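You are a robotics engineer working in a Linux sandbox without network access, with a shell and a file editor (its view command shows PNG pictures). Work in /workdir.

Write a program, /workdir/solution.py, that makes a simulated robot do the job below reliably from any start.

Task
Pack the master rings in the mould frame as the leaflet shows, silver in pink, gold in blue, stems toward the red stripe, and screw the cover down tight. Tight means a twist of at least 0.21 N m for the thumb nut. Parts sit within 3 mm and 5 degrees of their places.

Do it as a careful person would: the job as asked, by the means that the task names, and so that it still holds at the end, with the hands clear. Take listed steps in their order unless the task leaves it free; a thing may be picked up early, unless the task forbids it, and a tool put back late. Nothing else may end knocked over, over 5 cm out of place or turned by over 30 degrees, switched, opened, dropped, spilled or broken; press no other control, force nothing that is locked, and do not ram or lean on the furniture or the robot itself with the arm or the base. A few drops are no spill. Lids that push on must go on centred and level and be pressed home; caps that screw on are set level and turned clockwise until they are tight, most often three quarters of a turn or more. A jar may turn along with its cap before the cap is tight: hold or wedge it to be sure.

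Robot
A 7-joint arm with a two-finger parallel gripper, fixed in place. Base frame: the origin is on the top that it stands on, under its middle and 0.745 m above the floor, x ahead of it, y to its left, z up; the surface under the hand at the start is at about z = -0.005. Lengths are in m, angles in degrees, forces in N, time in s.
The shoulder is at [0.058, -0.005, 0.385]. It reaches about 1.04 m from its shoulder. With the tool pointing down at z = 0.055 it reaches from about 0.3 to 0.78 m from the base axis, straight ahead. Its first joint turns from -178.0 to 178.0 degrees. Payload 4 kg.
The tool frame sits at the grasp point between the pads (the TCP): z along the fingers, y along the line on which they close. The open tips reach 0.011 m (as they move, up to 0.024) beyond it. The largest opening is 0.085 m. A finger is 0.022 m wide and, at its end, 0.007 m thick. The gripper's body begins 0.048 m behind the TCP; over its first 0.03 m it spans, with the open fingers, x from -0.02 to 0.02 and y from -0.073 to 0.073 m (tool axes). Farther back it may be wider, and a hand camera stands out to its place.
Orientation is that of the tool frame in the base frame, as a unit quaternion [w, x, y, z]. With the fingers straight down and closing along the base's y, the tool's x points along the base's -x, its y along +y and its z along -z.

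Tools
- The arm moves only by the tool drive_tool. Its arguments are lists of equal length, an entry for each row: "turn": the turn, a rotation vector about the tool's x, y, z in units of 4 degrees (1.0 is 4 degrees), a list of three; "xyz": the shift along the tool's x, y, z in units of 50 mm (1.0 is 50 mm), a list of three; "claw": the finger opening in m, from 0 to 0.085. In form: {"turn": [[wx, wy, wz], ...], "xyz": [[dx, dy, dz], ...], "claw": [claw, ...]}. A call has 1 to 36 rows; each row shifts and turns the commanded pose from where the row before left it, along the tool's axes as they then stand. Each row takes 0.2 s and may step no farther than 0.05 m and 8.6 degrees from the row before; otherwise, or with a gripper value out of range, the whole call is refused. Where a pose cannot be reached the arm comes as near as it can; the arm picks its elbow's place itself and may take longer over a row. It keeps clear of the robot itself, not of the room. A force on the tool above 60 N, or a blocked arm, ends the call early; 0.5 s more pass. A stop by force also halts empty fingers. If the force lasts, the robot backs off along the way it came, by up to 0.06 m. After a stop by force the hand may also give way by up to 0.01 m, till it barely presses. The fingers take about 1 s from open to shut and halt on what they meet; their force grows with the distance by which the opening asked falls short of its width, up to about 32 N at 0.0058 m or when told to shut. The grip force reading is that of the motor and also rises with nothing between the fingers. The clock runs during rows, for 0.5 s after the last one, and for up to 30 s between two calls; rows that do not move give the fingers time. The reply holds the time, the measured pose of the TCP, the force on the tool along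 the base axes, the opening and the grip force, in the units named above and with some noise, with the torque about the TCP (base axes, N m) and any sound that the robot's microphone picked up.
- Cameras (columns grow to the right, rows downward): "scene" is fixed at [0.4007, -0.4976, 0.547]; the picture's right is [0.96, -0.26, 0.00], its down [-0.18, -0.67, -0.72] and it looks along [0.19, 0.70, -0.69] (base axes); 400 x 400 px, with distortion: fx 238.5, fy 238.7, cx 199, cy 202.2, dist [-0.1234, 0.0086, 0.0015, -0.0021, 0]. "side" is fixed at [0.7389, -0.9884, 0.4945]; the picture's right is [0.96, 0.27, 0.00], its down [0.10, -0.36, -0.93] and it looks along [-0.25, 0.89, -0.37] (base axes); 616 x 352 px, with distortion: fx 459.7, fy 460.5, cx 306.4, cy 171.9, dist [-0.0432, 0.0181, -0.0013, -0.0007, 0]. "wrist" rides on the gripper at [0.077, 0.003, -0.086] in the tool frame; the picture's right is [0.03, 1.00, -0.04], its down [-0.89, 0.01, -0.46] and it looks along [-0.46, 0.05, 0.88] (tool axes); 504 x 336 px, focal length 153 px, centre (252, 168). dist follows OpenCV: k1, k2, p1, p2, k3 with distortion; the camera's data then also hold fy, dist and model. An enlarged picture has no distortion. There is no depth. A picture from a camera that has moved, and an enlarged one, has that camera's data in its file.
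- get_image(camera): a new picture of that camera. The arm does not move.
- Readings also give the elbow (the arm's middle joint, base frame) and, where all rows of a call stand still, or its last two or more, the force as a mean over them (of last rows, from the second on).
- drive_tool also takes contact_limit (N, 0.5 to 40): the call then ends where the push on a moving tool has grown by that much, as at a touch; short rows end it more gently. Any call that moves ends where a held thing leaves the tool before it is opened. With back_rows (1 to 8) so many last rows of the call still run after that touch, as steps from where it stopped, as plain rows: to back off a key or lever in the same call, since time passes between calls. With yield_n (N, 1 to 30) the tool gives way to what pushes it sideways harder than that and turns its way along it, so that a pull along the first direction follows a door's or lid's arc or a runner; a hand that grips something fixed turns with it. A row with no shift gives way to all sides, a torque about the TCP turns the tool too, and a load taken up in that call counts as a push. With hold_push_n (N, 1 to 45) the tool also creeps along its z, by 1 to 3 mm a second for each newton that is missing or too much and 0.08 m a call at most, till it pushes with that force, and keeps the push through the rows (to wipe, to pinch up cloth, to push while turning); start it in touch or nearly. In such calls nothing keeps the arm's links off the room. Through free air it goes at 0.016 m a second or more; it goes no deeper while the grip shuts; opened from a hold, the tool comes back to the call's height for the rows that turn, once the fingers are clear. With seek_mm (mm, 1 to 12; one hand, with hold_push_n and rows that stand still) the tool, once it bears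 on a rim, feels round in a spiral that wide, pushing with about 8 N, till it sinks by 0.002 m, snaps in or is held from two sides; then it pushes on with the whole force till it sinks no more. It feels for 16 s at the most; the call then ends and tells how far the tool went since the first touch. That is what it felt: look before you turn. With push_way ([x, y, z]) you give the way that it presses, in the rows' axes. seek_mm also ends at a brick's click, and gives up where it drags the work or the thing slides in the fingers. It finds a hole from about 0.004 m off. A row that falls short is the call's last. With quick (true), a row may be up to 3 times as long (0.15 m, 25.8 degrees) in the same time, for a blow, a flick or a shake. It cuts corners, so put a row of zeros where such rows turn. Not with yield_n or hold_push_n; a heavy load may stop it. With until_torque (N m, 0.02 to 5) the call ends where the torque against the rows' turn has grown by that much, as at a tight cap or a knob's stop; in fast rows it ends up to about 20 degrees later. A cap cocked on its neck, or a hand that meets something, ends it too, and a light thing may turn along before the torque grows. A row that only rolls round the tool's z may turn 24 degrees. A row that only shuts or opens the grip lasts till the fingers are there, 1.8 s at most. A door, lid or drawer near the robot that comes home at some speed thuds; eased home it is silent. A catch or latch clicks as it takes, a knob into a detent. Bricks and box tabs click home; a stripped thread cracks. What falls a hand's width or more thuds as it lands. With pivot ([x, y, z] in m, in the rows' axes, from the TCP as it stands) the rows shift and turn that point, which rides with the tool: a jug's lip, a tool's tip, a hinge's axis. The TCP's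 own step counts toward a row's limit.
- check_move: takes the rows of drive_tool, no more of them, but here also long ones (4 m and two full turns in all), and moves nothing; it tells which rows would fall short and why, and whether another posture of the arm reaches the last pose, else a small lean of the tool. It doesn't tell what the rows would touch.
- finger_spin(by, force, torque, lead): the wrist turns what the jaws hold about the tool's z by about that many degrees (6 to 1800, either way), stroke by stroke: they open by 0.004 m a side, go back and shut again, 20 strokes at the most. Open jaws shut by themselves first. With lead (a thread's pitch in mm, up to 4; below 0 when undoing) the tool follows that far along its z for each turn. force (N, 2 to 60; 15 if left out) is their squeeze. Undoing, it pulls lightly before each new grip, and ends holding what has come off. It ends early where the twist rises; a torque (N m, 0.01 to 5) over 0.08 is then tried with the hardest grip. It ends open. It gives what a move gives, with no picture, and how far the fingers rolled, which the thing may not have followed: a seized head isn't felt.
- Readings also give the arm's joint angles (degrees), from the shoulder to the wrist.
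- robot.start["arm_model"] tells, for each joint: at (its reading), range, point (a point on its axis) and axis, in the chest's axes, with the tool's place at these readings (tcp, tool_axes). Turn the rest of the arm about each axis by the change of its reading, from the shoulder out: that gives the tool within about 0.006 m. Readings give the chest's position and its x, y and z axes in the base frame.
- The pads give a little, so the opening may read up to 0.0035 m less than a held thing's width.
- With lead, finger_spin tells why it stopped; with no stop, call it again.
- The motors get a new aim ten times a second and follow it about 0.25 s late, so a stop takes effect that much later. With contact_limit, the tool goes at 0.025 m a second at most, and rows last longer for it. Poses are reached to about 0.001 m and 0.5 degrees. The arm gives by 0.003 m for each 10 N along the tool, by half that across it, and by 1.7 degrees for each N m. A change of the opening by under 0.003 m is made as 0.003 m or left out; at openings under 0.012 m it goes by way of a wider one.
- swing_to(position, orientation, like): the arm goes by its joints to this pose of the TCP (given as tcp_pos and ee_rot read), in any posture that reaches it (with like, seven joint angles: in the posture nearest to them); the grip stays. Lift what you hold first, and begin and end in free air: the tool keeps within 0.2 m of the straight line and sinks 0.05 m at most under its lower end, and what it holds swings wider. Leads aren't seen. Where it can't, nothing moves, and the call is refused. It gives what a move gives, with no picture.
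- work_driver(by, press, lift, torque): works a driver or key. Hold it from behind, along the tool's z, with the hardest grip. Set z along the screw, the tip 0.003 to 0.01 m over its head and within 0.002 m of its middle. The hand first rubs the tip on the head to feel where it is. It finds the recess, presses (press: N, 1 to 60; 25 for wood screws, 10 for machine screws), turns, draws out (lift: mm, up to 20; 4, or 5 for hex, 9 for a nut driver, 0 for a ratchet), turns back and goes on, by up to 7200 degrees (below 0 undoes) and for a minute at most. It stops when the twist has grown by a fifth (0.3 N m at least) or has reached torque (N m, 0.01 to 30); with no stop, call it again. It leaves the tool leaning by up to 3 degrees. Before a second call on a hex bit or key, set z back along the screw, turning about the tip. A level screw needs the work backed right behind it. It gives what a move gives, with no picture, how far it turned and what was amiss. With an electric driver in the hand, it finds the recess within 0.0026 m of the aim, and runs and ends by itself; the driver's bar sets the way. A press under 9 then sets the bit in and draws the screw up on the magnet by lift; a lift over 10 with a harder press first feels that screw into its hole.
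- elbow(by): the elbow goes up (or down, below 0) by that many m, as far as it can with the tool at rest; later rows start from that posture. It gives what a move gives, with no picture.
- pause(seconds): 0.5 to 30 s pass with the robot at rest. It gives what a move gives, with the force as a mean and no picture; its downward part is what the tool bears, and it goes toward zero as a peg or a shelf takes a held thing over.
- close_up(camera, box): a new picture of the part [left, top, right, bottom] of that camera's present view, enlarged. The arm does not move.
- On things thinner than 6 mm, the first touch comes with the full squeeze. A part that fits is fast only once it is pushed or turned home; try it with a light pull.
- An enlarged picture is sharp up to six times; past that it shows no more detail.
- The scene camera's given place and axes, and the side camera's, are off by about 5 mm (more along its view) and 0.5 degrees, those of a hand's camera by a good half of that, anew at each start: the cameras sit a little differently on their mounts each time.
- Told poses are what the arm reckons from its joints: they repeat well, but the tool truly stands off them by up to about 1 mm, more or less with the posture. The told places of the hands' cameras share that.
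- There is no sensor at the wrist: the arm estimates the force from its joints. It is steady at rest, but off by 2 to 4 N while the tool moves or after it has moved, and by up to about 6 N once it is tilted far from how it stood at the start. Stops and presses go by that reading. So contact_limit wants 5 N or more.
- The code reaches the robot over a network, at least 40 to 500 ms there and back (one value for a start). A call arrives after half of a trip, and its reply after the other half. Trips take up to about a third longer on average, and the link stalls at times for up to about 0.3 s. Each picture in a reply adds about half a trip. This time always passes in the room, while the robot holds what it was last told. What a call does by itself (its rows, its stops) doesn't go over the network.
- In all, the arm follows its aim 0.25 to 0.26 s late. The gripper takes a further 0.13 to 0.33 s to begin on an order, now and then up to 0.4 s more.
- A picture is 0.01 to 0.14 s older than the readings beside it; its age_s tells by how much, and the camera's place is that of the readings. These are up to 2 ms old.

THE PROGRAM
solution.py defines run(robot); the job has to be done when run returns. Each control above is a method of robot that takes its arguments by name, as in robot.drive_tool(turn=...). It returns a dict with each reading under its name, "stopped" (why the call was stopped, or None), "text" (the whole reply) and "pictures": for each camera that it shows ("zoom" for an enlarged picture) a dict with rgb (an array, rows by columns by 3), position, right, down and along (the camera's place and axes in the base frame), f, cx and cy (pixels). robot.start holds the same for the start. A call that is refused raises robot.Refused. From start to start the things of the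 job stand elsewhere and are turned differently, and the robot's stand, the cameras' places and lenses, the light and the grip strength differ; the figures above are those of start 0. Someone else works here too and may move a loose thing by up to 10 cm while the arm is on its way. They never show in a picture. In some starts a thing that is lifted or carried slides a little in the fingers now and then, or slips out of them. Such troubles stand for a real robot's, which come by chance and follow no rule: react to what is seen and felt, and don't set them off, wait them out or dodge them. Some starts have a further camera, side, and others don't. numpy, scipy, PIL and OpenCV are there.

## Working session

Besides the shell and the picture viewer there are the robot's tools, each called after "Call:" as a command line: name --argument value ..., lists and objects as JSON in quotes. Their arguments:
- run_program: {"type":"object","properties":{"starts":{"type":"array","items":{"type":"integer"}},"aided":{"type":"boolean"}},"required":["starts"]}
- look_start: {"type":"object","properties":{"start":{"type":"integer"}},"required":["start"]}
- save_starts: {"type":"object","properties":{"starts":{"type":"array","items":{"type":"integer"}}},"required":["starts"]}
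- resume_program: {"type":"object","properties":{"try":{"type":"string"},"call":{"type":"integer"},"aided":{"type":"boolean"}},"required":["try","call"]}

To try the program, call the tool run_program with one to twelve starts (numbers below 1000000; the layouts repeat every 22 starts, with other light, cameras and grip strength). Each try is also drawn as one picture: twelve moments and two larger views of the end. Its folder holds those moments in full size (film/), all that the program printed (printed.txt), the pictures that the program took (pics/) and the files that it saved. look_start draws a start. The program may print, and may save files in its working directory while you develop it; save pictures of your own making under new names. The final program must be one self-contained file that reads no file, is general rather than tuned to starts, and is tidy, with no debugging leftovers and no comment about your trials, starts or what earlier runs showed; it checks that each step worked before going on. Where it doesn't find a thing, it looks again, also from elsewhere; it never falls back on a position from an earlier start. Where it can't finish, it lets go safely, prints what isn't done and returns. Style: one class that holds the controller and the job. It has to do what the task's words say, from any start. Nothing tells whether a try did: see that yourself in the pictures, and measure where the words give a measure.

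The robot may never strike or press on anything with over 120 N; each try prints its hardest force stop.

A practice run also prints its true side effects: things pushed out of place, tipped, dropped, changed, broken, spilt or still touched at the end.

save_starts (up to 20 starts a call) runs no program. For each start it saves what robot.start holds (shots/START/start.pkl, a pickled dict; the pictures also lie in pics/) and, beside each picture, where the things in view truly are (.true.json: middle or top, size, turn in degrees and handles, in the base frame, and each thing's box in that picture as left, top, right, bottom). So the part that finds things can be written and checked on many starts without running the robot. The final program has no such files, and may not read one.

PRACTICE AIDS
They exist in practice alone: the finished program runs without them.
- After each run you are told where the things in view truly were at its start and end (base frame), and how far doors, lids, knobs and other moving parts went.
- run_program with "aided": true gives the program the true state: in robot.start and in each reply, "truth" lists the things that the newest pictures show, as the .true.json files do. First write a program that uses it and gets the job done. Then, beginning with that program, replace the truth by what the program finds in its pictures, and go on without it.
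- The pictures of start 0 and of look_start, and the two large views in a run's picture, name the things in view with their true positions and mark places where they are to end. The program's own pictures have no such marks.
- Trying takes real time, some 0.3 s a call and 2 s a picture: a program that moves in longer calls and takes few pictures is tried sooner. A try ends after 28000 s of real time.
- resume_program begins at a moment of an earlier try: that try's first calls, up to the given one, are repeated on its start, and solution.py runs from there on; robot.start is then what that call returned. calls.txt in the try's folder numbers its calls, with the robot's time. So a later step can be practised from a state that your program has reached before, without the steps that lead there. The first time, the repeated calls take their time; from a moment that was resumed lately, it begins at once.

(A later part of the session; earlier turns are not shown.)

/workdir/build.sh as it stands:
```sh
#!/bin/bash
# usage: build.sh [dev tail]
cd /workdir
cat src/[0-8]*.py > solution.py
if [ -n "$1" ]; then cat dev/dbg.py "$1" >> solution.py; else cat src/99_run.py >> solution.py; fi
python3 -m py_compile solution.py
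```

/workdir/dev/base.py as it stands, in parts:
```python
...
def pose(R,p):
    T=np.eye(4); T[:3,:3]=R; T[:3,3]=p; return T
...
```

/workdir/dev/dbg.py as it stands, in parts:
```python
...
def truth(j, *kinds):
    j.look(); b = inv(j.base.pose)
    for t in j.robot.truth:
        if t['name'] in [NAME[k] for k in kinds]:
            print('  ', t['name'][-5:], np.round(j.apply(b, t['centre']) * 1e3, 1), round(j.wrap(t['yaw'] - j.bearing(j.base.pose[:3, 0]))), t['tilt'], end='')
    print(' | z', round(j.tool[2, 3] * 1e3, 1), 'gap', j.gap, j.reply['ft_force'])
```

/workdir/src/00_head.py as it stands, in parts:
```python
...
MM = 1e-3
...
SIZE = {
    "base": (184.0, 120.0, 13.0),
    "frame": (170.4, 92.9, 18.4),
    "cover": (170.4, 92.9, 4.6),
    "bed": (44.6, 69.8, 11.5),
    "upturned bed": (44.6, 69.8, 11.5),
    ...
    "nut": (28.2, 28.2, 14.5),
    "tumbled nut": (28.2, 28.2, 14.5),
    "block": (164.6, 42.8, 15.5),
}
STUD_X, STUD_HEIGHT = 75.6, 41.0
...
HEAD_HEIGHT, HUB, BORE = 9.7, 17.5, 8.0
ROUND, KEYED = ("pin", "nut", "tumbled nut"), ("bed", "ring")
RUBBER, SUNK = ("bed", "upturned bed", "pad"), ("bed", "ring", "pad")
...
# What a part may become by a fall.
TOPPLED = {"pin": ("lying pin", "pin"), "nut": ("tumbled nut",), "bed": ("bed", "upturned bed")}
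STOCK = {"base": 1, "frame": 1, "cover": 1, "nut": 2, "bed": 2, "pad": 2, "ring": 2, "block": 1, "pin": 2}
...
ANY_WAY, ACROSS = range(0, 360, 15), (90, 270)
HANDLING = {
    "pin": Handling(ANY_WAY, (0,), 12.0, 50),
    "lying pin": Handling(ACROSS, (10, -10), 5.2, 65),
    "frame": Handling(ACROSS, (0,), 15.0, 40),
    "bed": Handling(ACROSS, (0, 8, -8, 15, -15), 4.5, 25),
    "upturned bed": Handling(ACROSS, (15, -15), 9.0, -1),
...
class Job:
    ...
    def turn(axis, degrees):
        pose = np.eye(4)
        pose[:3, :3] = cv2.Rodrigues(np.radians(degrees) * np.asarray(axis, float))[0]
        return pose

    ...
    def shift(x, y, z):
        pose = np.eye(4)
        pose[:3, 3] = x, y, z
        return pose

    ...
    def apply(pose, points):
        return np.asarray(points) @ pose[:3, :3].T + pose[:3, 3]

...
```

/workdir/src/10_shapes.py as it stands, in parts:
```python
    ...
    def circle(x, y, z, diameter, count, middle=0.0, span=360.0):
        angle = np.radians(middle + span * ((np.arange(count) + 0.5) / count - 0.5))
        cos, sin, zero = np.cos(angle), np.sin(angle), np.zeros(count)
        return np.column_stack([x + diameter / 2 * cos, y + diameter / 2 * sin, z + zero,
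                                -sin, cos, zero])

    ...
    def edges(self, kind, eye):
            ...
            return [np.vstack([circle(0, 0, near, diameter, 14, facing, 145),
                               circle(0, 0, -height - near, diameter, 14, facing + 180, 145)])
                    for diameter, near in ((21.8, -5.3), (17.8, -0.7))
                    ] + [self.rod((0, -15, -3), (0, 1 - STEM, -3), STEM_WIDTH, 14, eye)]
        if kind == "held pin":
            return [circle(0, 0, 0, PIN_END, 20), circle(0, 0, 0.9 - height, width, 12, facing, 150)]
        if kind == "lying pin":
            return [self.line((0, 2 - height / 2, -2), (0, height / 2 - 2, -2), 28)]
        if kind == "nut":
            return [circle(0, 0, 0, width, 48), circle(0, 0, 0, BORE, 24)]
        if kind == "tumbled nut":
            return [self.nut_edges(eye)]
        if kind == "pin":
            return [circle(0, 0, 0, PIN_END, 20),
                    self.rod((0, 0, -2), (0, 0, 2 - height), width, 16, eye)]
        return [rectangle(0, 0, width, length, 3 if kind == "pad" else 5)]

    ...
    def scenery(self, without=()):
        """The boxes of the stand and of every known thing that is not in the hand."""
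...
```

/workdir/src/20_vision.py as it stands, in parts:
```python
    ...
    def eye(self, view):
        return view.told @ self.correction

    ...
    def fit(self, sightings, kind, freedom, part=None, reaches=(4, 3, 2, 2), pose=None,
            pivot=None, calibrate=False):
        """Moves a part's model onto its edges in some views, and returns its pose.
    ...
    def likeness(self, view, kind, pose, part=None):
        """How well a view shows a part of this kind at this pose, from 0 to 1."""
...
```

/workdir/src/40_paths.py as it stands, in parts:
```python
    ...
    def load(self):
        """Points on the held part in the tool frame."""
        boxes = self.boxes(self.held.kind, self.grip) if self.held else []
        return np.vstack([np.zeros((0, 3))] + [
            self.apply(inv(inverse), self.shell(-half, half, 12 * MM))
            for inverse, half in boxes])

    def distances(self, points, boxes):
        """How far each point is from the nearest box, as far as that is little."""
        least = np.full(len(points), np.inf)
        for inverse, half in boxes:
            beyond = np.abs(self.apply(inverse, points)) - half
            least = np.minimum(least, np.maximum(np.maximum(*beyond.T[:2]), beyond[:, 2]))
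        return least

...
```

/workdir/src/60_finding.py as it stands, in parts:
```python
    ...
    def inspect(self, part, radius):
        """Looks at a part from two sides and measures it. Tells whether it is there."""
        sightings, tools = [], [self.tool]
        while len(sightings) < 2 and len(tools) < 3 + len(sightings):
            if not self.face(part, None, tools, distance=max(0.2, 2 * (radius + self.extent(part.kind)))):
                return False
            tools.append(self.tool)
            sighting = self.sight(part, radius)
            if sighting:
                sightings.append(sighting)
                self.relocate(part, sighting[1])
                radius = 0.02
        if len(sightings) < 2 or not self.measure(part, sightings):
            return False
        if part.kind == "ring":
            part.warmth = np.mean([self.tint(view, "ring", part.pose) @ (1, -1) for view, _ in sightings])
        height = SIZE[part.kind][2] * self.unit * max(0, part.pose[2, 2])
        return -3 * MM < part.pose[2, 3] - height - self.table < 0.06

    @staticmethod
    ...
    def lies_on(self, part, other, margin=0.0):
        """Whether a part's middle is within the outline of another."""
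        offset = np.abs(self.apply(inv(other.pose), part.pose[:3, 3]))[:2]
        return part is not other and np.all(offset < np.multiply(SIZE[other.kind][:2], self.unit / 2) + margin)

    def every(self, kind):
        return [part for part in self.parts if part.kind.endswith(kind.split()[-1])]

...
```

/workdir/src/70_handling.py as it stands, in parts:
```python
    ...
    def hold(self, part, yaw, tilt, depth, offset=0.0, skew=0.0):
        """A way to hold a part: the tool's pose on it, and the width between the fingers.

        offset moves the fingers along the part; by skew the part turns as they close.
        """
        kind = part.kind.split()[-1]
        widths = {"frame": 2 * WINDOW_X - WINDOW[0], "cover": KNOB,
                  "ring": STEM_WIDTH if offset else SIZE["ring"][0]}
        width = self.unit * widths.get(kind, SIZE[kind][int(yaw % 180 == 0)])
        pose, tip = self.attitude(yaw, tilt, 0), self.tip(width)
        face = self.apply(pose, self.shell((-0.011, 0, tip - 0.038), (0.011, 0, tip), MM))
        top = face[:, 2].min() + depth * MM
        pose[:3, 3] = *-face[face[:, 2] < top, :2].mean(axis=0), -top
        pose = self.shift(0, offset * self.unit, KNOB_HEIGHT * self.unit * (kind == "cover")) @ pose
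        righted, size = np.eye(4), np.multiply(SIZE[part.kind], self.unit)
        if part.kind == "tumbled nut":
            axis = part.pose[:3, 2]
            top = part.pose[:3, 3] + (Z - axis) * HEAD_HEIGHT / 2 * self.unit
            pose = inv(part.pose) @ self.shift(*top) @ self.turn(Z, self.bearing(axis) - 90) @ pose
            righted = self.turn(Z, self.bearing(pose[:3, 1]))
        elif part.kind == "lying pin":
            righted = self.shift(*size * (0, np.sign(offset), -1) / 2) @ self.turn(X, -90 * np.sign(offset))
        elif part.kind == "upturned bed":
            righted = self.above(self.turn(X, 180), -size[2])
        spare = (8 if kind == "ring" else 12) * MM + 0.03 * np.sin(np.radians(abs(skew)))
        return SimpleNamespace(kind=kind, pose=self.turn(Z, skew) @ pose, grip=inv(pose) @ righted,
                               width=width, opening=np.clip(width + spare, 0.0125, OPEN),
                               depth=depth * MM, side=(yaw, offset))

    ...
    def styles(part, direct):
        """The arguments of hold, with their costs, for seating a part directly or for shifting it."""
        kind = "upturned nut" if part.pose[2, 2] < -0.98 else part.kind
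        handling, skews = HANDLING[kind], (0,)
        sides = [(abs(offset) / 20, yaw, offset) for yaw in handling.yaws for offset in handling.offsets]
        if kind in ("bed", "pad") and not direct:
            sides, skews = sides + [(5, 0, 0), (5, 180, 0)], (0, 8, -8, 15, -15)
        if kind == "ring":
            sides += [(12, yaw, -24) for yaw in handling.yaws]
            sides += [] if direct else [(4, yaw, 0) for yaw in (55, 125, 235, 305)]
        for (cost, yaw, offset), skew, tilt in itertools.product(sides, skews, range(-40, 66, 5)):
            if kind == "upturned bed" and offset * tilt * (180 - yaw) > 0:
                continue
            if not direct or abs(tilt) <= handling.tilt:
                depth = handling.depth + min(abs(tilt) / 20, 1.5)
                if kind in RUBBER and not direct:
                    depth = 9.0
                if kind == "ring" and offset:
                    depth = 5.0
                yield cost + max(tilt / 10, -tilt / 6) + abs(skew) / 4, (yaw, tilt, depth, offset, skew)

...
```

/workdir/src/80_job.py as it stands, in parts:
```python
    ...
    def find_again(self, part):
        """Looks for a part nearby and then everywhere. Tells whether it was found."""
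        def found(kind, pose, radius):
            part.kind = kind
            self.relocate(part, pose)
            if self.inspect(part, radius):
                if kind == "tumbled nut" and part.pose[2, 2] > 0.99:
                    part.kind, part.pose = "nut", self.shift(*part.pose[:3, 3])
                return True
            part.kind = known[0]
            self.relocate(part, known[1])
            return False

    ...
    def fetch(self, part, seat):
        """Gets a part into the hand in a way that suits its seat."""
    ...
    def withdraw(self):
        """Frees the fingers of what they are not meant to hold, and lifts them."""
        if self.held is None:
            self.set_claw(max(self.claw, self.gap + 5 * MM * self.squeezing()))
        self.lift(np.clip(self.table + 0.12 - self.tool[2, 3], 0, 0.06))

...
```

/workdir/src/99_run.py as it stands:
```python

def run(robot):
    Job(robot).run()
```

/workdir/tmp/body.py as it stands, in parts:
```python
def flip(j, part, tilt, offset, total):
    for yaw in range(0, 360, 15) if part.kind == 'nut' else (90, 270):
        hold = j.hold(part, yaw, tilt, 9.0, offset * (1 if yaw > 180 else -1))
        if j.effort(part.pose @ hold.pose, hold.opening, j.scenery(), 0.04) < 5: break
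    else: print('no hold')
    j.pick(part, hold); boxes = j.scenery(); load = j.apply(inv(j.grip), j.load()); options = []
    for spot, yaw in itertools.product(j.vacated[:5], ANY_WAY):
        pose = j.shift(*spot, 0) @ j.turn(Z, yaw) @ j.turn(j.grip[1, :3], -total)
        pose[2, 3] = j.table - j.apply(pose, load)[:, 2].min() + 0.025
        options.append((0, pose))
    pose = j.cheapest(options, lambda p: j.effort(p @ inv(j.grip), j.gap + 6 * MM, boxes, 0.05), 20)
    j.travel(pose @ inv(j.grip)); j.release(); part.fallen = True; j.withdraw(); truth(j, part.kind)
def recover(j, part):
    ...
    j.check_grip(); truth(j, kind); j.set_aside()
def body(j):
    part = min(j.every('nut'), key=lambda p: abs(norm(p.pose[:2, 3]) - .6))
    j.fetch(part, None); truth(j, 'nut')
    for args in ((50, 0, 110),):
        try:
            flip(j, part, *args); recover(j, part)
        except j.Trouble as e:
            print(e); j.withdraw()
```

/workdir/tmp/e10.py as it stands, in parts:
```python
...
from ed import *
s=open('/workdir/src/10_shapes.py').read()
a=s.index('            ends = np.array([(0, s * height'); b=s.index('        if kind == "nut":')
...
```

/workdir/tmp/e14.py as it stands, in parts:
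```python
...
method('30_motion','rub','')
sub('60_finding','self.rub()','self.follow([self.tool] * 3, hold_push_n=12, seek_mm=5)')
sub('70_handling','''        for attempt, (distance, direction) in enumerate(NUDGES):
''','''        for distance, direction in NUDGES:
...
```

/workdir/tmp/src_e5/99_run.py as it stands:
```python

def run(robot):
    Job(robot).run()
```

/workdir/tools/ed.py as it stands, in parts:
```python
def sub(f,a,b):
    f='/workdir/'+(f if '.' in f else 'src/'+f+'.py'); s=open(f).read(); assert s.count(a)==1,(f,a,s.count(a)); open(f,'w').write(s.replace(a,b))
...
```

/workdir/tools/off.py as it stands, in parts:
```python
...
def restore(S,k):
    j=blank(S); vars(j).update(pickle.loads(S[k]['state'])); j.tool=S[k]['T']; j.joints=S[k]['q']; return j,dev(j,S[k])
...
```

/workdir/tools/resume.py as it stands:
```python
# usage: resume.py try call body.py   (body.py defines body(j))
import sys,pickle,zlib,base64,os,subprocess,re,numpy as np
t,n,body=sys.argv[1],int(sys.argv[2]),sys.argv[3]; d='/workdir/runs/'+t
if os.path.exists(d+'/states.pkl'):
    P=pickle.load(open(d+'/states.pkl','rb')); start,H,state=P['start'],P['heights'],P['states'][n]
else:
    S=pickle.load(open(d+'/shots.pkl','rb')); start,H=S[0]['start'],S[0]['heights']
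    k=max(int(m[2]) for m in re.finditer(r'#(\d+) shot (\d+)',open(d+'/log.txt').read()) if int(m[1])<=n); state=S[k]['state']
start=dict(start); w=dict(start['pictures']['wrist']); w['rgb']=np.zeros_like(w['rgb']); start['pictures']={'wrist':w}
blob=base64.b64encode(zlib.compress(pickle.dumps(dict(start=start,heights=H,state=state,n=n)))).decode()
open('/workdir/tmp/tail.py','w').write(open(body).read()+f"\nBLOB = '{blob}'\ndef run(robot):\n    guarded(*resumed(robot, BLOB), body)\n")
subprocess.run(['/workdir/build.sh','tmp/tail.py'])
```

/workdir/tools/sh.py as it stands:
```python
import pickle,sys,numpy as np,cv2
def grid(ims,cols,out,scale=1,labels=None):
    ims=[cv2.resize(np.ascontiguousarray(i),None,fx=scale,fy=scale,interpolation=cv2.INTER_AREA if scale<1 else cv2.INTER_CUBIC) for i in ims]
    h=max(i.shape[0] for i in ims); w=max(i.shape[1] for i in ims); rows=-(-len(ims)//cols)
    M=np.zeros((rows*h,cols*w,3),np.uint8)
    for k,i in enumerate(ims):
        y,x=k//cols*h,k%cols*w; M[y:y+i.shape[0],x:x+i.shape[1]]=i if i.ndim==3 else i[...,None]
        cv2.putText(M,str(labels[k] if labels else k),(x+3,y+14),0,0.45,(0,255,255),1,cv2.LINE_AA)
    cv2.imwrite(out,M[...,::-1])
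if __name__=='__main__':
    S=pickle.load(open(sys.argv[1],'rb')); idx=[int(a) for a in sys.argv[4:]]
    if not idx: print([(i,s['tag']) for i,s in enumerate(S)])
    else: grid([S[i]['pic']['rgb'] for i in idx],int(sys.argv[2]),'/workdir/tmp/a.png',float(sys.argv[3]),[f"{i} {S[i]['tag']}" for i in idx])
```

Call:
resume_program --try "031_start47" --call 367 --aided true

```text
start 47: the program ran to its end; ended at 535 s after 14 calls; force stops 0; side effects: none; picture: runs/038_start47/film.png
truly, at the start (base frame, m): mould clamp base middle [0.351, 0.073, 0.025], turned -127.0 degrees; double mould frame middle [0.483, 0.301, 0.007], turned -130.0 degrees; cover plate middle [0.122, -0.146, 0.011], turned 28.0 degrees; guide pin middle [0.385, -0.161, 0.021], turned 63.0 degrees; rubber bed middle [0.718, 0.256, 0.003], turned 107.0 degrees; master ring middle [0.482, -0.023, 0.019], turned -151.0 degrees; rubber pad middle [0.745, 0.14, 0.013], turned -105.0 degrees; guide pin middle [0.357, -0.187, 0.021], turned -40.0 degrees; rubber bed middle [0.285, 0.244, 0.003], turned 159.0 degrees; master ring middle [0.534, 0.003, 0.019], turned -154.0 degrees; rubber pad middle [0.217, -0.255, 0.013], turned -135.0 degrees; thumb nut middle [0.431, -0.117, 0.005], turned 47.0 degrees; thumb nut middle [0.242, -0.324, 0.005], turned -16.0 degrees
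truly, at the end (base frame, m): mould clamp base middle [0.351, 0.073, 0.025], turned -127.0 degrees; double mould frame middle [0.352, 0.073, 0.02], turned 53.0 degrees; cover plate middle [0.122, -0.146, 0.011], turned 28.0 degrees; guide pin middle [0.381, 0.051, 0.023], turned -34.0 degrees; rubber bed middle [0.718, 0.256, 0.003], turned 107.0 degrees; master ring middle [0.482, -0.024, 0.019], turned -152.0 degrees; rubber pad middle [0.745, 0.14, 0.013], turned -105.0 degrees; guide pin middle [0.322, 0.095, 0.023], turned 56.0 degrees; rubber bed middle [0.285, 0.244, 0.003], turned 159.0 degrees; master ring middle [0.537, 0.001, 0.019], turned -159.0 degrees; rubber pad middle [0.217, -0.255, 0.013], turned -135.0 degrees; thumb nut middle [0.637, 0.161, 0.012], turned -177.0 degrees; thumb nut middle [0.242, -0.324, 0.005], turned -16.0 degrees; ring rest middle [0.516, -0.025, 0.009], turned -154.0 degrees; leaflet middle [0.614, -0.148, 0.125], turned -139.0 degrees; wooden block middle [0.745, 0.14, 0.004], turned -105.0 degrees
FAILED Trouble('the nut slipped out of the fingers')
real 14 cpu 1 MB 212
```

```bash
cd /workdir && python3 - <<'E'
s=open('tmp/body.py').read()
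s=s[:s.index('def body')]+'''def body(j):
    part = min(j.every('nut'), key=lambda p: abs(norm(p.pose[:2, 3]) - .6))
    for k in range(4):
        try:
            if k: j.withdraw(); print(j.find_again(part), part.kind); truth(j, 'nut')
            j.fetch(part, None); truth(j, 'nut')
            if not part.fallen: break
        except j.Trouble as e: print(e)
    for args in ((50, 0, 110),):
        try:
            flip(j, part, *args); recover(j, part)
        except j.Trouble as e:
            print(e); j.withdraw()
'''
open('tmp/body.py','w').write(s)
E
python3 tools/resume.py 031_start47 367 tmp/body.py
```

```text
(no output)
```

Call:
resume_program --try "031_start47" --call 367 --aided true

```text
start 47: the program ran to its end; ended at 573 s after 42 calls; force stops 0; side effects: mould nut0 is still touched; picture: runs/039_start47/film.png
truly, at the start (base frame, m): mould clamp base middle [0.351, 0.073, 0.025], turned -127.0 degrees; double mould frame middle [0.483, 0.301, 0.007], turned -130.0 degrees; cover plate middle [0.122, -0.146, 0.011], turned 28.0 degrees; guide pin middle [0.385, -0.161, 0.021], turned 63.0 degrees; rubber bed middle [0.718, 0.256, 0.003], turned 107.0 degrees; master ring middle [0.482, -0.023, 0.019], turned -151.0 degrees; rubber pad middle [0.745, 0.14, 0.013], turned -105.0 degrees; guide pin middle [0.357, -0.187, 0.021], turned -40.0 degrees; rubber bed middle [0.285, 0.244, 0.003], turned 159.0 degrees; master ring middle [0.534, 0.003, 0.019], turned -154.0 degrees; rubber pad middle [0.217, -0.255, 0.013], turned -135.0 degrees; thumb nut middle [0.431, -0.117, 0.005], turned 47.0 degrees; thumb nut middle [0.242, -0.324, 0.005], turned -16.0 degrees
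truly, at the end (base frame, m): mould clamp base middle [0.351, 0.073, 0.025], turned -127.0 degrees; double mould frame middle [0.352, 0.073, 0.02], turned 53.0 degrees; cover plate middle [0.122, -0.146, 0.011], turned 28.0 degrees; guide pin middle [0.381, 0.051, 0.023], turned -34.0 degrees; rubber bed middle [0.718, 0.256, 0.003], turned 107.0 degrees; master ring middle [0.482, -0.023, 0.019], turned -151.0 degrees; rubber pad middle [0.745, 0.14, 0.013], turned -105.0 degrees; guide pin middle [0.322, 0.095, 0.023], turned 56.0 degrees; rubber bed middle [0.285, 0.244, 0.003], turned 159.0 degrees; master ring middle [0.534, 0.003, 0.019], turned -154.0 degrees; rubber pad middle [0.217, -0.255, 0.013], turned -135.0 degrees; thumb nut middle [0.467, 0.28, 0.04], turned 47.0 degrees; thumb nut middle [0.242, -0.324, 0.005], turned -16.0 degrees; ring rest middle [0.514, -0.022, 0.009], turned -154.0 degrees; wooden block middle [0.745, 0.14, 0.004], turned -105.0 degrees; leaflet middle [0.614, -0.148, 0.125], turned -139.0 degrees
   b nut [-235.3  -35.4   -6. ] 174 0   b nut [381.7 154.4  -6. ] 111 0 | z 64.9 gap 0.0325 [-2.8, -3.4, 0.8]
FAILED ValueError('matmul: Input operand 0 does not have enough dimensions (has 0, gufunc core with signature (n?,k),(k,m?)->(n?,m?) requires 1)')
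real 37 cpu 2 MB 212
```

```bash
cd /workdir && tail -12 runs/039_start47/log.txt | cut -c1-200; python3 - <<'E'
s=open('tmp/body.py').read()
s=s.replace("for spot, yaw in itertools.product(j.vacated[:5], ANY_WAY):","for spot, yaw, total in itertools.product(j.vacated[:5], ANY_WAY, (total, -total)):")
s=s.replace("+ 0.025\n","+ (0.025 if part.kind == 'bed' else 0.045)\n").replace("0.05), 20)","0.05), 40)")
open('tmp/body.py','w').write(s)
E
python3 tools/resume.py 031_start47 367 tmp/body.py
```

```text
Traceback (most recent call last):
  File "solution.py", line 1915, in guarded
    try: body(j)
         ~~~~^^^
  File "solution.py", line 1958, in body
    flip(j, part, *args); recover(j, part)
    ~~~~^^^^^^^^^^^^^^^^
  File "solution.py", line 1937, in flip
    j.travel(pose @ inv(j.grip)); j.release(); part.fallen = True; j.withdraw(); truth(j, part.kind)
             ~~~~~^~~~~~~~~~~~~
ValueError: matmul: Input operand 0 does not have enough dimensions (has 0, gufunc core with signature (n?,k),(k,m?)->(n?,m?) requires 1)
```

Call:
resume_program --try "031_start47" --call 367 --aided true

```text
start 47: the program ran to its end; ended at 1359 s after 602 calls; force stops 0; side effects: none; picture: runs/040_start47/film.png
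truly, at the start (base frame, m): mould clamp base middle [0.351, 0.073, 0.025], turned -127.0 degrees; double mould frame middle [0.483, 0.301, 0.007], turned -130.0 degrees; cover plate middle [0.122, -0.146, 0.011], turned 28.0 degrees; guide pin middle [0.385, -0.161, 0.021], turned 63.0 degrees; rubber bed middle [0.718, 0.256, 0.003], turned 107.0 degrees; master ring middle [0.482, -0.023, 0.019], turned -151.0 degrees; rubber pad middle [0.745, 0.14, 0.013], turned -105.0 degrees; guide pin middle [0.357, -0.187, 0.021], turned -40.0 degrees; rubber bed middle [0.285, 0.244, 0.003], turned 159.0 degrees; master ring middle [0.534, 0.003, 0.019], turned -154.0 degrees; rubber pad middle [0.217, -0.255, 0.013], turned -135.0 degrees; thumb nut middle [0.431, -0.117, 0.005], turned 47.0 degrees; thumb nut middle [0.242, -0.324, 0.005], turned -16.0 degrees
truly, at the end (base frame, m): 
   b nut [-235.3  -35.4   -6. ] 173 0   b nut [381.7 154.4  -6. ] 111 0 | z 65.4 gap 0.0325 [-3.3, -2.8, 0.1]
   b nut [-142.5  -34.8   -6. ] -141 180   b nut [381.7 154.4  -6. ] 111 0 | z 118.2 gap 0.0333 [-3.8, -2.3, -0.7]
True tumbled nut
   b nut [-142.5  -34.8   -6. ] -141 180   b nut [381.7 154.4  -6. ] 111 0 | z 122.5 gap 0.0333 [-1.2, -1.8, 1.4]
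the tumbled nut has moved
False tumbled nut
   b nut [-142.5  -34.8   -6. ] -141 180   b nut [381.7 154.4  -6. ] 111 0 | z 110.2 gap 0.04 [-0.8, -0.3, 0.0]
the nut is not where it was
True nut
   b nut [-210.5  -36.5   -2. ] -143 180   b nut [381.7 154.4  -6. ] 111 0 | z 107.0 gap 0.04 [-1.7, -1.2, -0.2]
the nut is not where it was
FAILED AttributeError("'NoneType' object has no attribute 'kind'")
real 752 cpu 319 MB 448
```

```bash
cd /workdir && grep -v -E 'swing|set_claw|try_travel' runs/040_start47/log.txt | sed -n 30,110p | cut -c1-220
```

```text
#419 t591.9 withdraw/lift 3  [446.8 279.3 118.2] q [60 74  0 62 38 93 30] F [-3.8, -2.3, -0.7] M [-0.09, -0.11, 0.67] gap 33.3 0.0 
#420 shot 5 look
#426 shot 6 find_again/inspect/sight/look
DBG sight tumbled nut None r0.050 NONE TRUE [ 42.1 -54.1  -0.3] yaw 0.0 tilt 180/0 cpu 0.4
#428 shot 7 find_again/inspect/sight/look
DBG sight tumbled nut None r0.050 NONE TRUE [ 42.1 -54.1  -0.3] yaw 0.0 tilt 180/0 cpu 0.4
#430 shot 8 find_again/inspect/sight/look
DBG sight tumbled nut None r0.050 NONE TRUE [ 42.1 -54.1 -14.2] yaw 0.0 tilt 180/0 cpu 0.3
#432 shot 9 find_again/inspect/sight/look
DBG sight tumbled nut None r0.050 NONE TRUE [ 42.1 -54.1 -14.2] yaw 0.0 tilt 180/0 cpu 0.3
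#434 shot 10 find_again/inspect/sight/look
DBG sight tumbled nut None r0.050 NONE TRUE [ 42.1 -54.1 -30.1] yaw 0.0 tilt 180/0 cpu 0.3
#436 shot 11 find_again/inspect/sight/look
DBG sight tumbled nut None r0.050 NONE TRUE [ 42.1 -54.1 -30.1] yaw 0.0 tilt 180/0 cpu 0.2
#438 shot 12 find_again/inspect/sight/look
DBG sight nut None r0.050 NONE TRUE [ 62.6  53.7 -15.7] yaw 0.0 tilt 180/110 cpu 0.1
#440 shot 13 find_again/inspect/sight/look
DBG sight nut None r0.050 NONE TRUE [ 62.6  53.7 -15.7] yaw 0.0 tilt 180/110 cpu 0.1
#442 shot 14 find_again/inspect/sight/look
DBG sight tumbled nut None r0.140 [411.4 207.7  10.4] -74.3 [0.89] cpu 1.2
#444 shot 15 find_again/inspect/sight/look
DBG sight tumbled nut None r0.020 NONE TRUE [-0.7  0.   1.8] yaw 0.0 tilt 180/14 cpu 0.3
#450 shot 16 find_again/inspect/sight/look
DBG sight tumbled nut None r0.020 [411.  207.    7.8] -75.0 [0.77] cpu 0.3
DBG measure tumbled nut [411.1 206.9   7.6] -75.0 True TRUE [-0.1 -0.1  4.6] yaw 0.0 tilt 180/0 cpu 0.0
#456 shot 17 find_again/inspect/sight/look
DBG sight tumbled nut None r0.140 [412.9 207.9  18. ] -75.0 [0.95] cpu 0.8
#462 shot 18 find_again/inspect/sight/look
DBG sight tumbled nut None r0.020 [410.4 206.   10.7] -75.0 [0.78] cpu 0.3
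DBG measure tumbled nut [410.8 206.6   8.5] -75.0 True TRUE [-0.3  0.3  3.7] yaw 0.0 tilt 180/1 cpu 0.0
#468 shot 19 find_again/inspect/sight/look
DBG sight tumbled nut None r0.140 [413.6 208.2  22.7] -71.9 [0.95] cpu 0.8
#470 shot 20 find_again/inspect/sight/look
DBG sight tumbled nut None r0.020 [409.6 209.4  17.6] -72.9 [0.81] cpu 0.3
DBG measure tumbled nut [410.8 207.7  12.4] -72.7 True TRUE [-1.2 -0.6 -0.1] yaw 0.0 tilt 180/16 cpu 0.0
DBG find_again tumbled nut True [410.8 207.7  12.4] -72.7 cpu 7.6
#471 shot 21 look
DBG choose_hold tumbled nut yaw -162 tilt 16 direct False cpu 0.0
#474 shot 22 fetch/pick/close_in/sight/look
DBG sight tumbled nut None r0.015 [411.4 206.5  10.7] -73.0 [0.89] cpu 0.3
#479 shot 23 fetch/pick/close_in/sight/look
DBG sight tumbled nut None r0.015 [410.8 206.9   9.9] -73.0 [0.81] cpu 0.3
DBG measure tumbled nut [411.1 206.8   8.5] -73.0 True TRUE [-0.2  0.1  3.7] yaw 0.0 tilt 180/2 cpu 0.0
DBG TROUBLE the tumbled nut has moved run/fetch/pick/close_in
#481 t665.0 withdraw/lift 8  [424.5 188.7 111.9] q [ 14  45  -1 108 -27  39 133] F [-1.3, 0.4, -1.9] M [-0.08, 0.13, -0.19] gap 40.0 0.1 
#486 shot 24 find_again/inspect/sight/look
DBG sight tumbled nut None r0.050 NONE TRUE [-0.2  0.1 -0.3] yaw 0.0 tilt 180/0 cpu 0.6
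#488 shot 25 find_again/inspect/sight/look
DBG sight tumbled nut None r0.050 NONE TRUE [-0.2  0.1 -0.3] yaw 0.0 tilt 180/0 cpu 0.5
#490 shot 26 find_again/inspect/sight/look
DBG sight tumbled nut None r0.050 [411.2 206.2  13.6] -77.4 [0.85] cpu 0.5
#492 shot 27 find_again/inspect/sight/look
DBG sight tumbled nut None r0.020 [411.  207.4   8.7] -75.0 [0.86] cpu 0.3
DBG measure tumbled nut [411.1 207.1   8.2] -75.0 True TRUE [ 0.1 -0.1  4. ] yaw 0.0 tilt 180/0 cpu 0.0
#494 shot 28 find_again/inspect/sight/look
DBG sight tumbled nut None r0.050 [411.6 205.9  14.3] -77.2 [0.86] cpu 0.4
#496 shot 29 find_again/inspect/sight/look
DBG sight tumbled nut None r0.020 [411.6 207.    8.9] -75.0 [0.8] cpu 0.3
DBG measure tumbled nut [411.4 206.9   8.6] -75.0 True TRUE [-0.2 -0.4  3.6] yaw 0.0 tilt 180/0 cpu 0.0
#498 shot 30 find_again/inspect/sight/look
DBG sight tumbled nut None r0.050 [411.2 207.1   9.4] -73.0 [0.81] cpu 0.6
#500 shot 31 find_again/inspect/sight/look
DBG sight tumbled nut None r0.020 [410.8 206.3   9.4] -73.0 [0.77] cpu 0.3
DBG measure tumbled nut [411.1 206.7   7.9] -73.0 True TRUE [-0.2 -0.   4.3] yaw 0.0 tilt 180/1 cpu 0.0
#502 shot 32 find_again/inspect/sight/look
DBG sight tumbled nut None r0.140 [411.6 206.5  13.1] -73.0 [1.] cpu 0.0
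#504 shot 33 find_again/inspect/sight/look
DBG sight tumbled nut None r0.020 [410.8 207.3   8.7] -75.0 [0.85] cpu 0.3
DBG measure tumbled nut [411.1 207.    7.8] -75.0 True TRUE [ 0.  -0.1  4.4] yaw 0.0 tilt 180/0 cpu 0.0
#506 shot 34 find_again/inspect/sight/look
DBG sight tumbled nut None r0.140 [412.2 205.4  25.8] -73.0 [1.] cpu 0.0
#508 shot 35 find_again/inspect/sight/look
DBG sight tumbled nut None r0.020 NONE TRUE [ -1.9  -0.7 -13.6] yaw 0.0 tilt 180/0 cpu 0.3
#510 shot 36 find_again/inspect/sight/look
DBG sight tumbled nut None r0.020 NONE TRUE [ -1.9  -0.7 -13.6] yaw 0.0 tilt 180/0 cpu 0.3
#512 shot 37 find_again/inspect/sight/look
DBG sight tumbled nut None r0.140 [412.1 205.4  23.6] -75.0 [0.95] cpu 0.9
#514 shot 38 find_again/inspect/sight/look
DBG sight tumbled nut None r0.020 [410.8 207.4   9.1] -76.1 [0.86] cpu 0.3
DBG measure tumbled nut [411.  207.1   7.9] -76.1 True TRUE [ 0.  -0.1  4.3] yaw 0.0 tilt 180/1 cpu 0.0
#516 shot 39 find_again/inspect/sight/look
```

```bash
cd /workdir && cat tools/show.py | head -40; python3 tools/show.py 3 1 "040_start47:16:tumbled nut" ":18:tumbled nut" :22 :23 :27 ":27:tumbled nut"; tail -22 runs/040_start47/log.txt | cut -c1-160
```

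```text
# show.py cols scale run:shot[:kind] ...   overlays the job's belief for held part / given kind
import sys; sys.path.insert(0,'/workdir/tools')
from off import *
C={}; ims=[]; lab=[]
for a in sys.argv[3:]:
    a=a.split(':')
    if a[0]: run=a[0]
    if run not in C: C={run:pickle.load(open(glob.glob(f'/workdir/runs/{run}')[0]+'/shots.pkl','rb'))}
    S=C[run]; j,v=restore(S,int(a[1])); sc=float(sys.argv[2]); im=cv2.resize(v.rgb.astype(np.uint8),None,fx=sc,fy=sc,interpolation=cv2.INTER_CUBIC if sc>1 else cv2.INTER_AREA)
    for kind in a[2:]:
        if kind=='held': overlay(j,v,j.held.kind,j.tool_in(v)@j.grip,im,j.held,sc)
        for p in j.every(kind):
            if p is not j.held: overlay(j,v,kind,p.pose,im,p,sc)
    ims.append(im); lab.append(run[-2:]+':'+a[1])
grid(ims,int(sys.argv[1]),'/workdir/tmp/a.png',1,lab)
DBG sight nut None r0.020 NONE TRUE [ 0.7 -1.   4. ] yaw 0.0 tilt 180/0 cpu 0.0
DBG TROUBLE the nut is not where it was run/fetch/pick/close_in
#968 t1357.8 withdraw/set_claw 2  [460.7 387.1 111.4] q [  45   52    1   82   -1   46 -100] F [-2.4, -1.4, 1.3] M [0.13, -0.25, -0.07] gap 40.0 0.0 
#969 t1358.5 withdraw/lift 1  [460.8 386.7 117.6] q [  45   52    1   82   -1   46 -100] F [-1.8, -1.4, -0.9] M [0.14, -0.18, -0.19] gap 40.0 0.1 
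Traceback (most recent call last):
  File "solution.py", line 1915, in guarded
    try: body(j)
         ~~~~^^^
  File "solution.py", line 1958, in body
    flip(j, part, *args); recover(j, part)
                          ~~~~~~~^^^^^^^^^
  File "solution.py", line 1947, in recover
    j.check_grip(); truth(j, kind); j.set_aside()
    ~~~~~~~~~~~~^^
  File "solution.py", line 1877, in g
    t = time.process_time(); b = before(self, *a, **k) if before else None; r = f(self, *a, **k)
                                                                                ~^^^^^^^^^^^^^^^
  File "solution.py", line 1510, in check_grip
    part, kind = self.held, self.held.kind
                            ^^^^^^^^^^^^^^
AttributeError: 'NoneType' object has no attribute 'kind'
```

View /workdir/tmp/a.png

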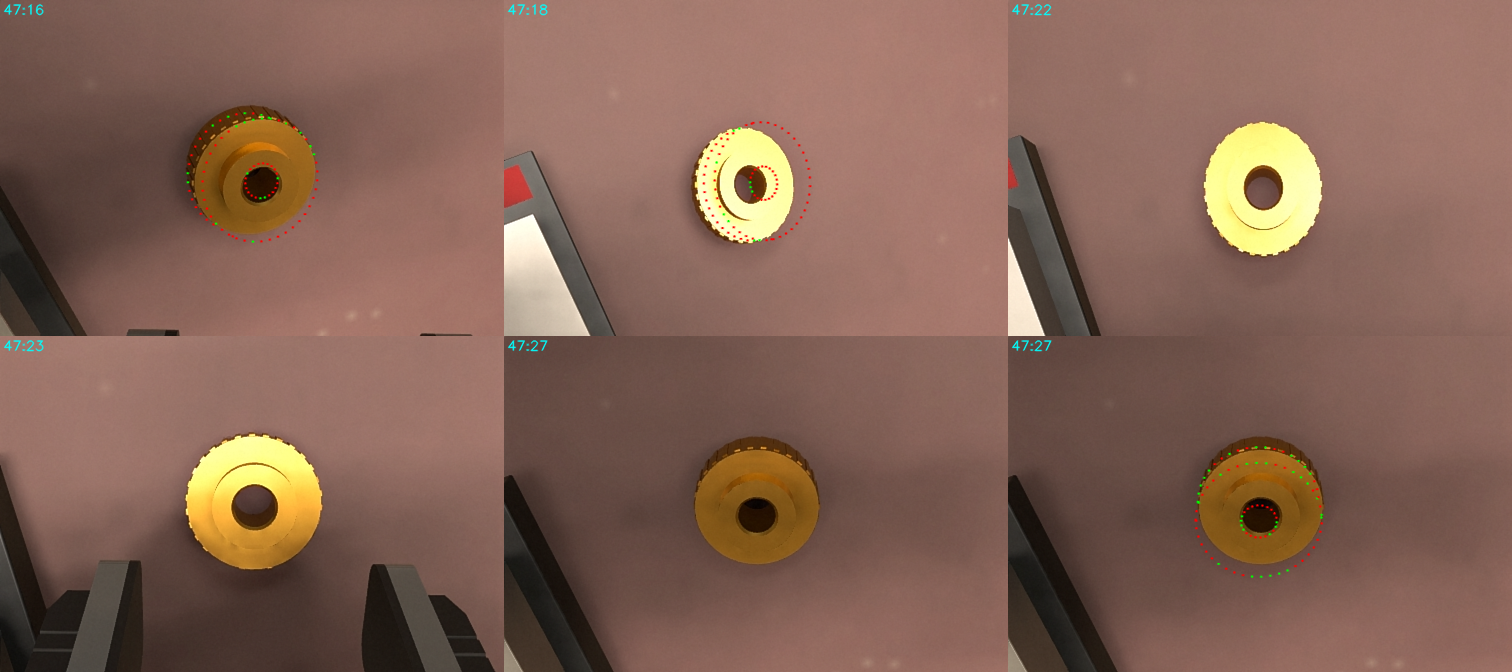

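```bash
cd /workdir && cat tools/off.py | head -40; cat > tmp/un.py <<'E'
import sys; sys.path.insert(0,'/workdir/tools')
from off import *
S=pickle.load(open('/workdir/runs/040_start47/shots.pkl','rb'))
for k in range(14,40):
    j,v=restore(S,k)
    part=min(j.every('nut'),key=lambda p:np.linalg.norm(p.pose[:2,3]-(.41,.207)))
    up=j.shift(.411,.207,j.table+9.7*j.unit); dn=j.shift(.411,.207,j.table)@j.turn(np.eye(3)[0],180)
    out=[]
    for p in (up,dn):
        q=j.fit([(v,p)],'tumbled nut',(9,9,3,5,5,0),part,(6,4,3,2))
        out+= [round(j.likeness(v,'tumbled nut',q,part),2), round((q[2,3]-j.table)*1e3,1), round(np.degrees(np.arccos(q[2,2])))]
    print(k,out)
E
./build.sh; python3 tmp/un.py
```

```text
import sys,glob,pickle,time; sys.path.insert(0,'/workdir/tools')
import numpy as np, cv2
from sh import grid
np.set_printoptions(suppress=True,precision=3,linewidth=180)
ns={}; exec(compile(''.join(open(f).read() for f in sorted(glob.glob('/workdir/src/[0-8]*.py'))),'sol','exec'),ns); globals().update({k:v for k,v in ns.items() if not k.startswith('__')})
def blank(S):
    return Job(SimpleNamespace(start=S[0]['start']))
def restore(S,k):
    j=blank(S); vars(j).update(pickle.loads(S[k]['state'])); j.tool=S[k]['T']; j.joints=S[k]['q']; return j,dev(j,S[k])
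def mapim(H,T,sc=2):
    im=cv2.applyColorMap(((H+.04)*700).clip(0,255).astype(np.uint8),cv2.COLORMAP_JET)[...,::-1].copy(); im[H<-.5]=255
    im=cv2.resize(im[::-1,::-1],None,fx=sc,fy=sc,interpolation=cv2.INTER_NEAREST)
    Q=lambda x,y:(int((1.2-y)*100*sc*16),int((1.3-x)*100*sc*16))
    for t in T:
        a=np.radians(t['yaw']); R=np.array([[np.cos(a),-np.sin(a)],[np.sin(a),np.cos(a)]])
        cv2.polylines(im,[np.array([Q(*(np.array(t['centre'][:2])+R@(np.array(t['size'][:2])/2*s))) for s in ((1,1),(1,-1),(-1,-1),(-1,1))])],True,(0,0,0),1,cv2.LINE_AA,4)
    return im
def dev(j,s):
    j.gap=s['gap']; return j.develop(s['pic'])
def overlay(j,v,kind,pose,im=None,part=None,sc=1):
    if im is None: im=cv2.resize(v.rgb.astype(np.uint8),None,fx=sc,fy=sc,interpolation=cv2.INTER_CUBIC)
    m=j.match_edges(v,kind,pose,j.blockers(v,part),3)
    for u,s,d in zip(j.project(v,j.apply(pose,m.model*j.unit)),m.seen,m.miss):
        if abs(u).max()<2000: cv2.circle(im,tuple((((u+.5)*sc-.5)*16).astype(int)),9,((0,255,0) if d<1.3 else (255,0,0)) if s else (0,0,255),-1,cv2.LINE_AA,4)
    return im
NAME={'base':'mould clamp base','frame':'double mould frame','cover':'cover plate','bed':'rubber bed','pad':'rubber pad','ring':'master ring','pin':'guide pin','nut':'thumb nut','block':'pin block'}
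def truths(S):
    out=[]
    for t in S[0]['start']['truth']+[t for s in S for t in s['truth']]:
        if not any(o['name']==t['name'] and np.allclose(o['centre'],t['centre'],atol=.004) for o in out): out.append(t)
    return out
def txy(t):
    c=np.array(t['centre'][:2])
    if t['name']=='master ring': a=np.radians(t['yaw']); c=c+np.array([-np.sin(a),np.cos(a)])*t['size'][1]*.279
    return c
14 [np.float64(0.89), np.float64(10.2), 9, np.float64(0.72), np.float64(-0.5), 175]
15 [np.float64(0.59), np.float64(10.9), 0, np.float64(0.65), np.float64(0.8), 180]
16 [np.float64(0.61), np.float64(9.7), 0, np.float64(0.83), np.float64(0.1), 180]
17 [np.float64(1.0), np.float64(13.1), 3, np.float64(0.91), np.float64(3.5), 175]
18 [np.float64(0.68), np.float64(12.4), 1, np.float64(0.35), np.float64(2.7), 179]
19 [np.float64(1.0), np.float64(13.0), 3, np.float64(0.8), np.float64(3.5), 175]
20 [np.float64(0.74), np.float64(10.6), 0, np.float64(0.79), np.float64(0.7), 180]
21 [np.float64(0.69), np.float64(9.6), 2, np.float64(0.73), np.float64(0.3), 177]
22 [np.float64(0.68), np.float64(12.4), 4, np.float64(0.66), np.float64(2.2), 180]
23 [np.float64(0.7), np.float64(10.6), 2, np.float64(0.74), np.float64(1.4), 178]
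24 [np.float64(0.49), np.float64(11.3), 4, np.float64(0.57), np.float64(1.9), 178]
25 [np.float64(0.52), np.float64(10.8), 2, np.float64(0.47), np.float64(1.3), 179]
26 [np.float64(0.72), np.float64(14.4), 2, np.float64(0.59), np.float64(4.4), 179]
27 [np.float64(0.74), np.float64(10.6), 1, np.float64(0.79), np.float64(0.9), 180]
28 [np.float64(0.74), np.float64(14.5), 1, np.float64(0.65), np.float64(4.4), 179]
29 [np.float64(0.65), np.float64(10.8), 0, np.float64(0.68), np.float64(0.9), 180]
30 [np.float64(0.6), np.float64(10.7), 6, np.float64(0.63), np.float64(0.9), 178]
31 [np.float64(0.59), np.float64(10.9), 1, np.float64(0.53), np.float64(1.0), 179]
32 [np.float64(1.0), np.float64(15.4), 1, np.float64(0.53), np.float64(5.9), 178]
33 [np.float64(0.76), np.float64(10.6), 0, np.float64(0.8), np.float64(0.7), 180]
34 [np.float64(1.0), np.float64(14.8), 0, np.float64(0.74), np.float64(4.7), 179]
35 [np.float64(0.6), np.float64(11.4), 1, np.float64(0.53), np.float64(1.4), 179]
36 [np.float64(0.62), np.float64(10.8), 0, np.float64(0.64), np.float64(1.0), 180]
37 [np.float64(1.0), np.float64(14.4), 1, np.float64(0.67), np.float64(4.0), 180]
38 [np.float64(0.68), np.float64(10.9), 0, np.float64(0.77), np.float64(1.0), 180]
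39 [np.float64(1.0), np.float64(15.1), 0, np.float64(0.62), np.float64(6.1), 178]
```

```bash
cd /workdir && cat tools/ed.py && cat > tmp/e15.py <<'E'
import sys; sys.path.insert(0,'/workdir/tools')
from ed import *
sub('00_head','''    "tumbled nut": (28.2, 28.2, 14.5),
''','''    "tumbled nut": (28.2, 28.2, 14.5),
    "upturned nut": (28.2, 28.2, 9.7),
''')
sub('00_head','("pin", "nut", "tumbled nut"), ("bed", "ring")','("pin", "nut", "tumbled nut", "upturned nut"), ("bed", "ring")')
sub('00_head','"nut": ("tumbled nut",), "bed"','"nut": ("tumbled nut", "upturned nut"),\n           "bed"')
sub('10_shapes','''        if kind == "nut":
            return [circle(0, 0, 0, width, 48), circle(0, 0, 0, BORE, 24)]
''','''        if kind in ("nut", "upturned nut"):
            return [circle(0, 0, 0, width, 48), circle(0, 0, height - SIZE[kind][2], BORE, 24)]
''')
sub('60_finding','''        height = SIZE[part.kind][2] * self.unit * max(0, part.pose[2, 2])
        return -3 * MM < part.pose[2, 3] - height - self.table < 0.06
''','''        elif part.kind == "tumbled nut" and abs(part.pose[2, 2]) > 0.95:
            head = self.apply(part.pose, -Z * HEAD_HEIGHT * self.unit * (part.pose[2, 2] < 0))
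            part.kind, part.pose = "nut", self.shift(*head)
            return self.inspect(part, radius)
        elif part.kind in ("nut", "upturned nut") and (part.fallen or not self.lies_on(part, self.base)):
            part.kind = "nut" if self.stands_on_hub(part) else "upturned nut"
        height = SIZE[part.kind][2] * self.unit * max(0, part.pose[2, 2])
        return -3 * MM < part.pose[2, 3] - height - self.table < 0.06

    def stands_on_hub(self, nut):
        """Whether there is room for the hub under the head of a nut that lies flat."""
        hub = nut.pose[:3, 3] - Z * (SIZE["nut"][2] + HEAD_HEIGHT) / 2 * self.unit
        return hub[2] > self.table and self.distances(hub[None], self.scenery([nut]))[0] > 0
''')
sub('70_handling','elif part.kind == "upturned bed":\n            righted','elif part.kind.startswith("upturned"):\n            righted')
sub('70_handling','''        kind = "upturned nut" if part.pose[2, 2] < -0.98 else part.kind
        handling, skews = HANDLING[kind], (0,)
''','''        kind, handling, skews = part.kind, HANDLING[part.kind], (0,)
''')
sub('80_job','''                if kind == "tumbled nut" and part.pose[2, 2] > 0.99:
                    part.kind, part.pose = "nut", self.shift(*part.pose[:3, 3])
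''','')
E
python3 tmp/e15.py; python3 tools/resume.py 031_start47 367 tmp/body.py
```

```text
def sub(f,a,b):
    f='/workdir/'+(f if '.' in f else 'src/'+f+'.py'); s=open(f).read(); assert s.count(a)==1,(f,a,s.count(a)); open(f,'w').write(s.replace(a,b))
def method(f,name,text):
    """replace a whole method"""
    import re
    f='/workdir/'+(f if '.' in f else 'src/'+f+'.py'); s=open(f).read()
    m=re.search(r'(    @\w+\n)?    def '+name+r'\(.*?(?=\n    @|\n    def |\n    # ---|\Z)',s,re.S); assert m,name
    open(f,'w').write(s[:m.start()]+text.strip('\n')+'\n'+s[m.end():] if text else s[:m.start()-1]+s[m.end():])
```

Call:
resume_program --try "031_start47" --call 367 --aided true

```text
start 47: the program ran to its end; ended at 719 s after 147 calls; force stops 0; side effects: none; picture: runs/041_start47/film.png
truly, at the start (base frame, m): mould clamp base middle [0.351, 0.073, 0.025], turned -127.0 degrees; double mould frame middle [0.483, 0.301, 0.007], turned -130.0 degrees; cover plate middle [0.122, -0.146, 0.011], turned 28.0 degrees; guide pin middle [0.385, -0.161, 0.021], turned 63.0 degrees; rubber bed middle [0.718, 0.256, 0.003], turned 107.0 degrees; master ring middle [0.482, -0.023, 0.019], turned -151.0 degrees; rubber pad middle [0.745, 0.14, 0.013], turned -105.0 degrees; guide pin middle [0.357, -0.187, 0.021], turned -40.0 degrees; rubber bed middle [0.285, 0.244, 0.003], turned 159.0 degrees; master ring middle [0.534, 0.003, 0.019], turned -154.0 degrees; rubber pad middle [0.217, -0.255, 0.013], turned -135.0 degrees; thumb nut middle [0.431, -0.117, 0.005], turned 47.0 degrees; thumb nut middle [0.242, -0.324, 0.005], turned -16.0 degrees
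truly, at the end (base frame, m): mould clamp base middle [0.351, 0.073, 0.025], turned -127.0 degrees; double mould frame middle [0.352, 0.073, 0.02], turned 53.0 degrees; cover plate middle [0.122, -0.146, 0.011], turned 28.0 degrees; guide pin middle [0.381, 0.051, 0.023], turned -34.0 degrees; rubber bed middle [0.718, 0.256, 0.003], turned 107.0 degrees; master ring middle [0.482, -0.023, 0.019], turned -151.0 degrees; rubber pad middle [0.745, 0.14, 0.013], turned -105.0 degrees; guide pin middle [0.322, 0.095, 0.023], turned 56.0 degrees; rubber bed middle [0.285, 0.244, 0.003], turned 159.0 degrees; master ring middle [0.534, 0.003, 0.019], turned -154.0 degrees; rubber pad middle [0.217, -0.255, 0.013], turned -135.0 degrees; thumb nut middle [0.451, 0.262, 0.005], turned 136.0 degrees; thumb nut middle [0.242, -0.324, 0.005], turned -16.0 degrees; ring rest middle [0.514, -0.022, 0.009], turned -154.0 degrees; wooden block middle [0.745, 0.14, 0.004], turned -105.0 degrees; leaflet middle [0.614, -0.148, 0.125], turned -139.0 degrees
   b nut [-235.3  -35.4   -6. ] 173 0   b nut [381.7 154.4  -6. ] 111 0 | z 64.6 gap 0.0325 [-2.6, -1.3, -1.1]
   b nut [-204.8  -25.8    1. ] -34 90   b nut [381.7 154.4  -6. ] 111 0 | z 118.8 gap 0.0333 [-2.6, -3.3, -0.3]
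True tumbled nut
   b nut [-204.8  -25.8    1. ] -34 90   b nut [381.7 154.4  -6. ] 111 0 | z 110.5 gap 0.0333 [-0.4, -0.2, 0.6]
   b nut [-225.1  -33.9   29. ] -97 0   b nut [381.7 154.4  -6. ] 111 0 | z 63.3 gap 0.0291 [-0.8, -1.0, -1.9]
real 141 cpu 9 MB 212
```

```bash
cd /workdir && sed -i 's/for args in ((50, 0, 110),):/for args in ((55, 0, 125), (55, 0, 118), (50, 0, 112)):/' tmp/body.py; python3 tools/resume.py 031_start47 367 tmp/body.py
```

```text
(no output)
```

Call:
resume_program --try "031_start47" --call 367 --aided true

```text
start 47: the program ran to its end; ended at 669 s after 116 calls; force stops 0; side effects: none; picture: runs/042_start47/film.png
truly, at the start (base frame, m): mould clamp base middle [0.351, 0.073, 0.025], turned -127.0 degrees; double mould frame middle [0.483, 0.301, 0.007], turned -130.0 degrees; cover plate middle [0.122, -0.146, 0.011], turned 28.0 degrees; guide pin middle [0.385, -0.161, 0.021], turned 63.0 degrees; rubber bed middle [0.718, 0.256, 0.003], turned 107.0 degrees; master ring middle [0.482, -0.023, 0.019], turned -151.0 degrees; rubber pad middle [0.745, 0.14, 0.013], turned -105.0 degrees; guide pin middle [0.357, -0.187, 0.021], turned -40.0 degrees; rubber bed middle [0.285, 0.244, 0.003], turned 159.0 degrees; master ring middle [0.534, 0.003, 0.019], turned -154.0 degrees; rubber pad middle [0.217, -0.255, 0.013], turned -135.0 degrees; thumb nut middle [0.431, -0.117, 0.005], turned 47.0 degrees; thumb nut middle [0.242, -0.324, 0.005], turned -16.0 degrees
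truly, at the end (base frame, m): mould clamp base middle [0.351, 0.073, 0.025], turned -127.0 degrees; double mould frame middle [0.352, 0.073, 0.02], turned 53.0 degrees; cover plate middle [0.122, -0.146, 0.011], turned 28.0 degrees; guide pin middle [0.381, 0.051, 0.023], turned -34.0 degrees; rubber bed middle [0.718, 0.256, 0.003], turned 107.0 degrees; master ring middle [0.482, -0.023, 0.019], turned -151.0 degrees; rubber pad middle [0.745, 0.14, 0.013], turned -105.0 degrees; guide pin middle [0.322, 0.095, 0.023], turned 56.0 degrees; rubber bed middle [0.285, 0.244, 0.003], turned 159.0 degrees; master ring middle [0.534, 0.003, 0.019], turned -154.0 degrees; rubber pad middle [0.217, -0.255, 0.013], turned -135.0 degrees; thumb nut middle [0.445, 0.221, 0.005], turned 149.0 degrees; thumb nut middle [0.242, -0.324, 0.005], turned -16.0 degrees; ring rest middle [0.514, -0.022, 0.009], turned -154.0 degrees; wooden block middle [0.745, 0.14, 0.004], turned -105.0 degrees
the nut slipped out of the fingers
True nut
   b nut [-239.2  -38.4   -6. ] 173 0   b nut [381.7 154.4  -6. ] 111 0 | z 113.1 gap 0.0328 [-1.9, -0.6, 2.2]
   b nut [-210.5  -36.5   -6. ] 173 0   b nut [381.7 154.4  -6. ] 111 0 | z 63.1 gap 0.0339 [-1.8, -2.2, 0.1]
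the nut slipped out of the fingers
the nut has moved
the nut slipped out of the fingers
real 91 cpu 4 MB 212
```

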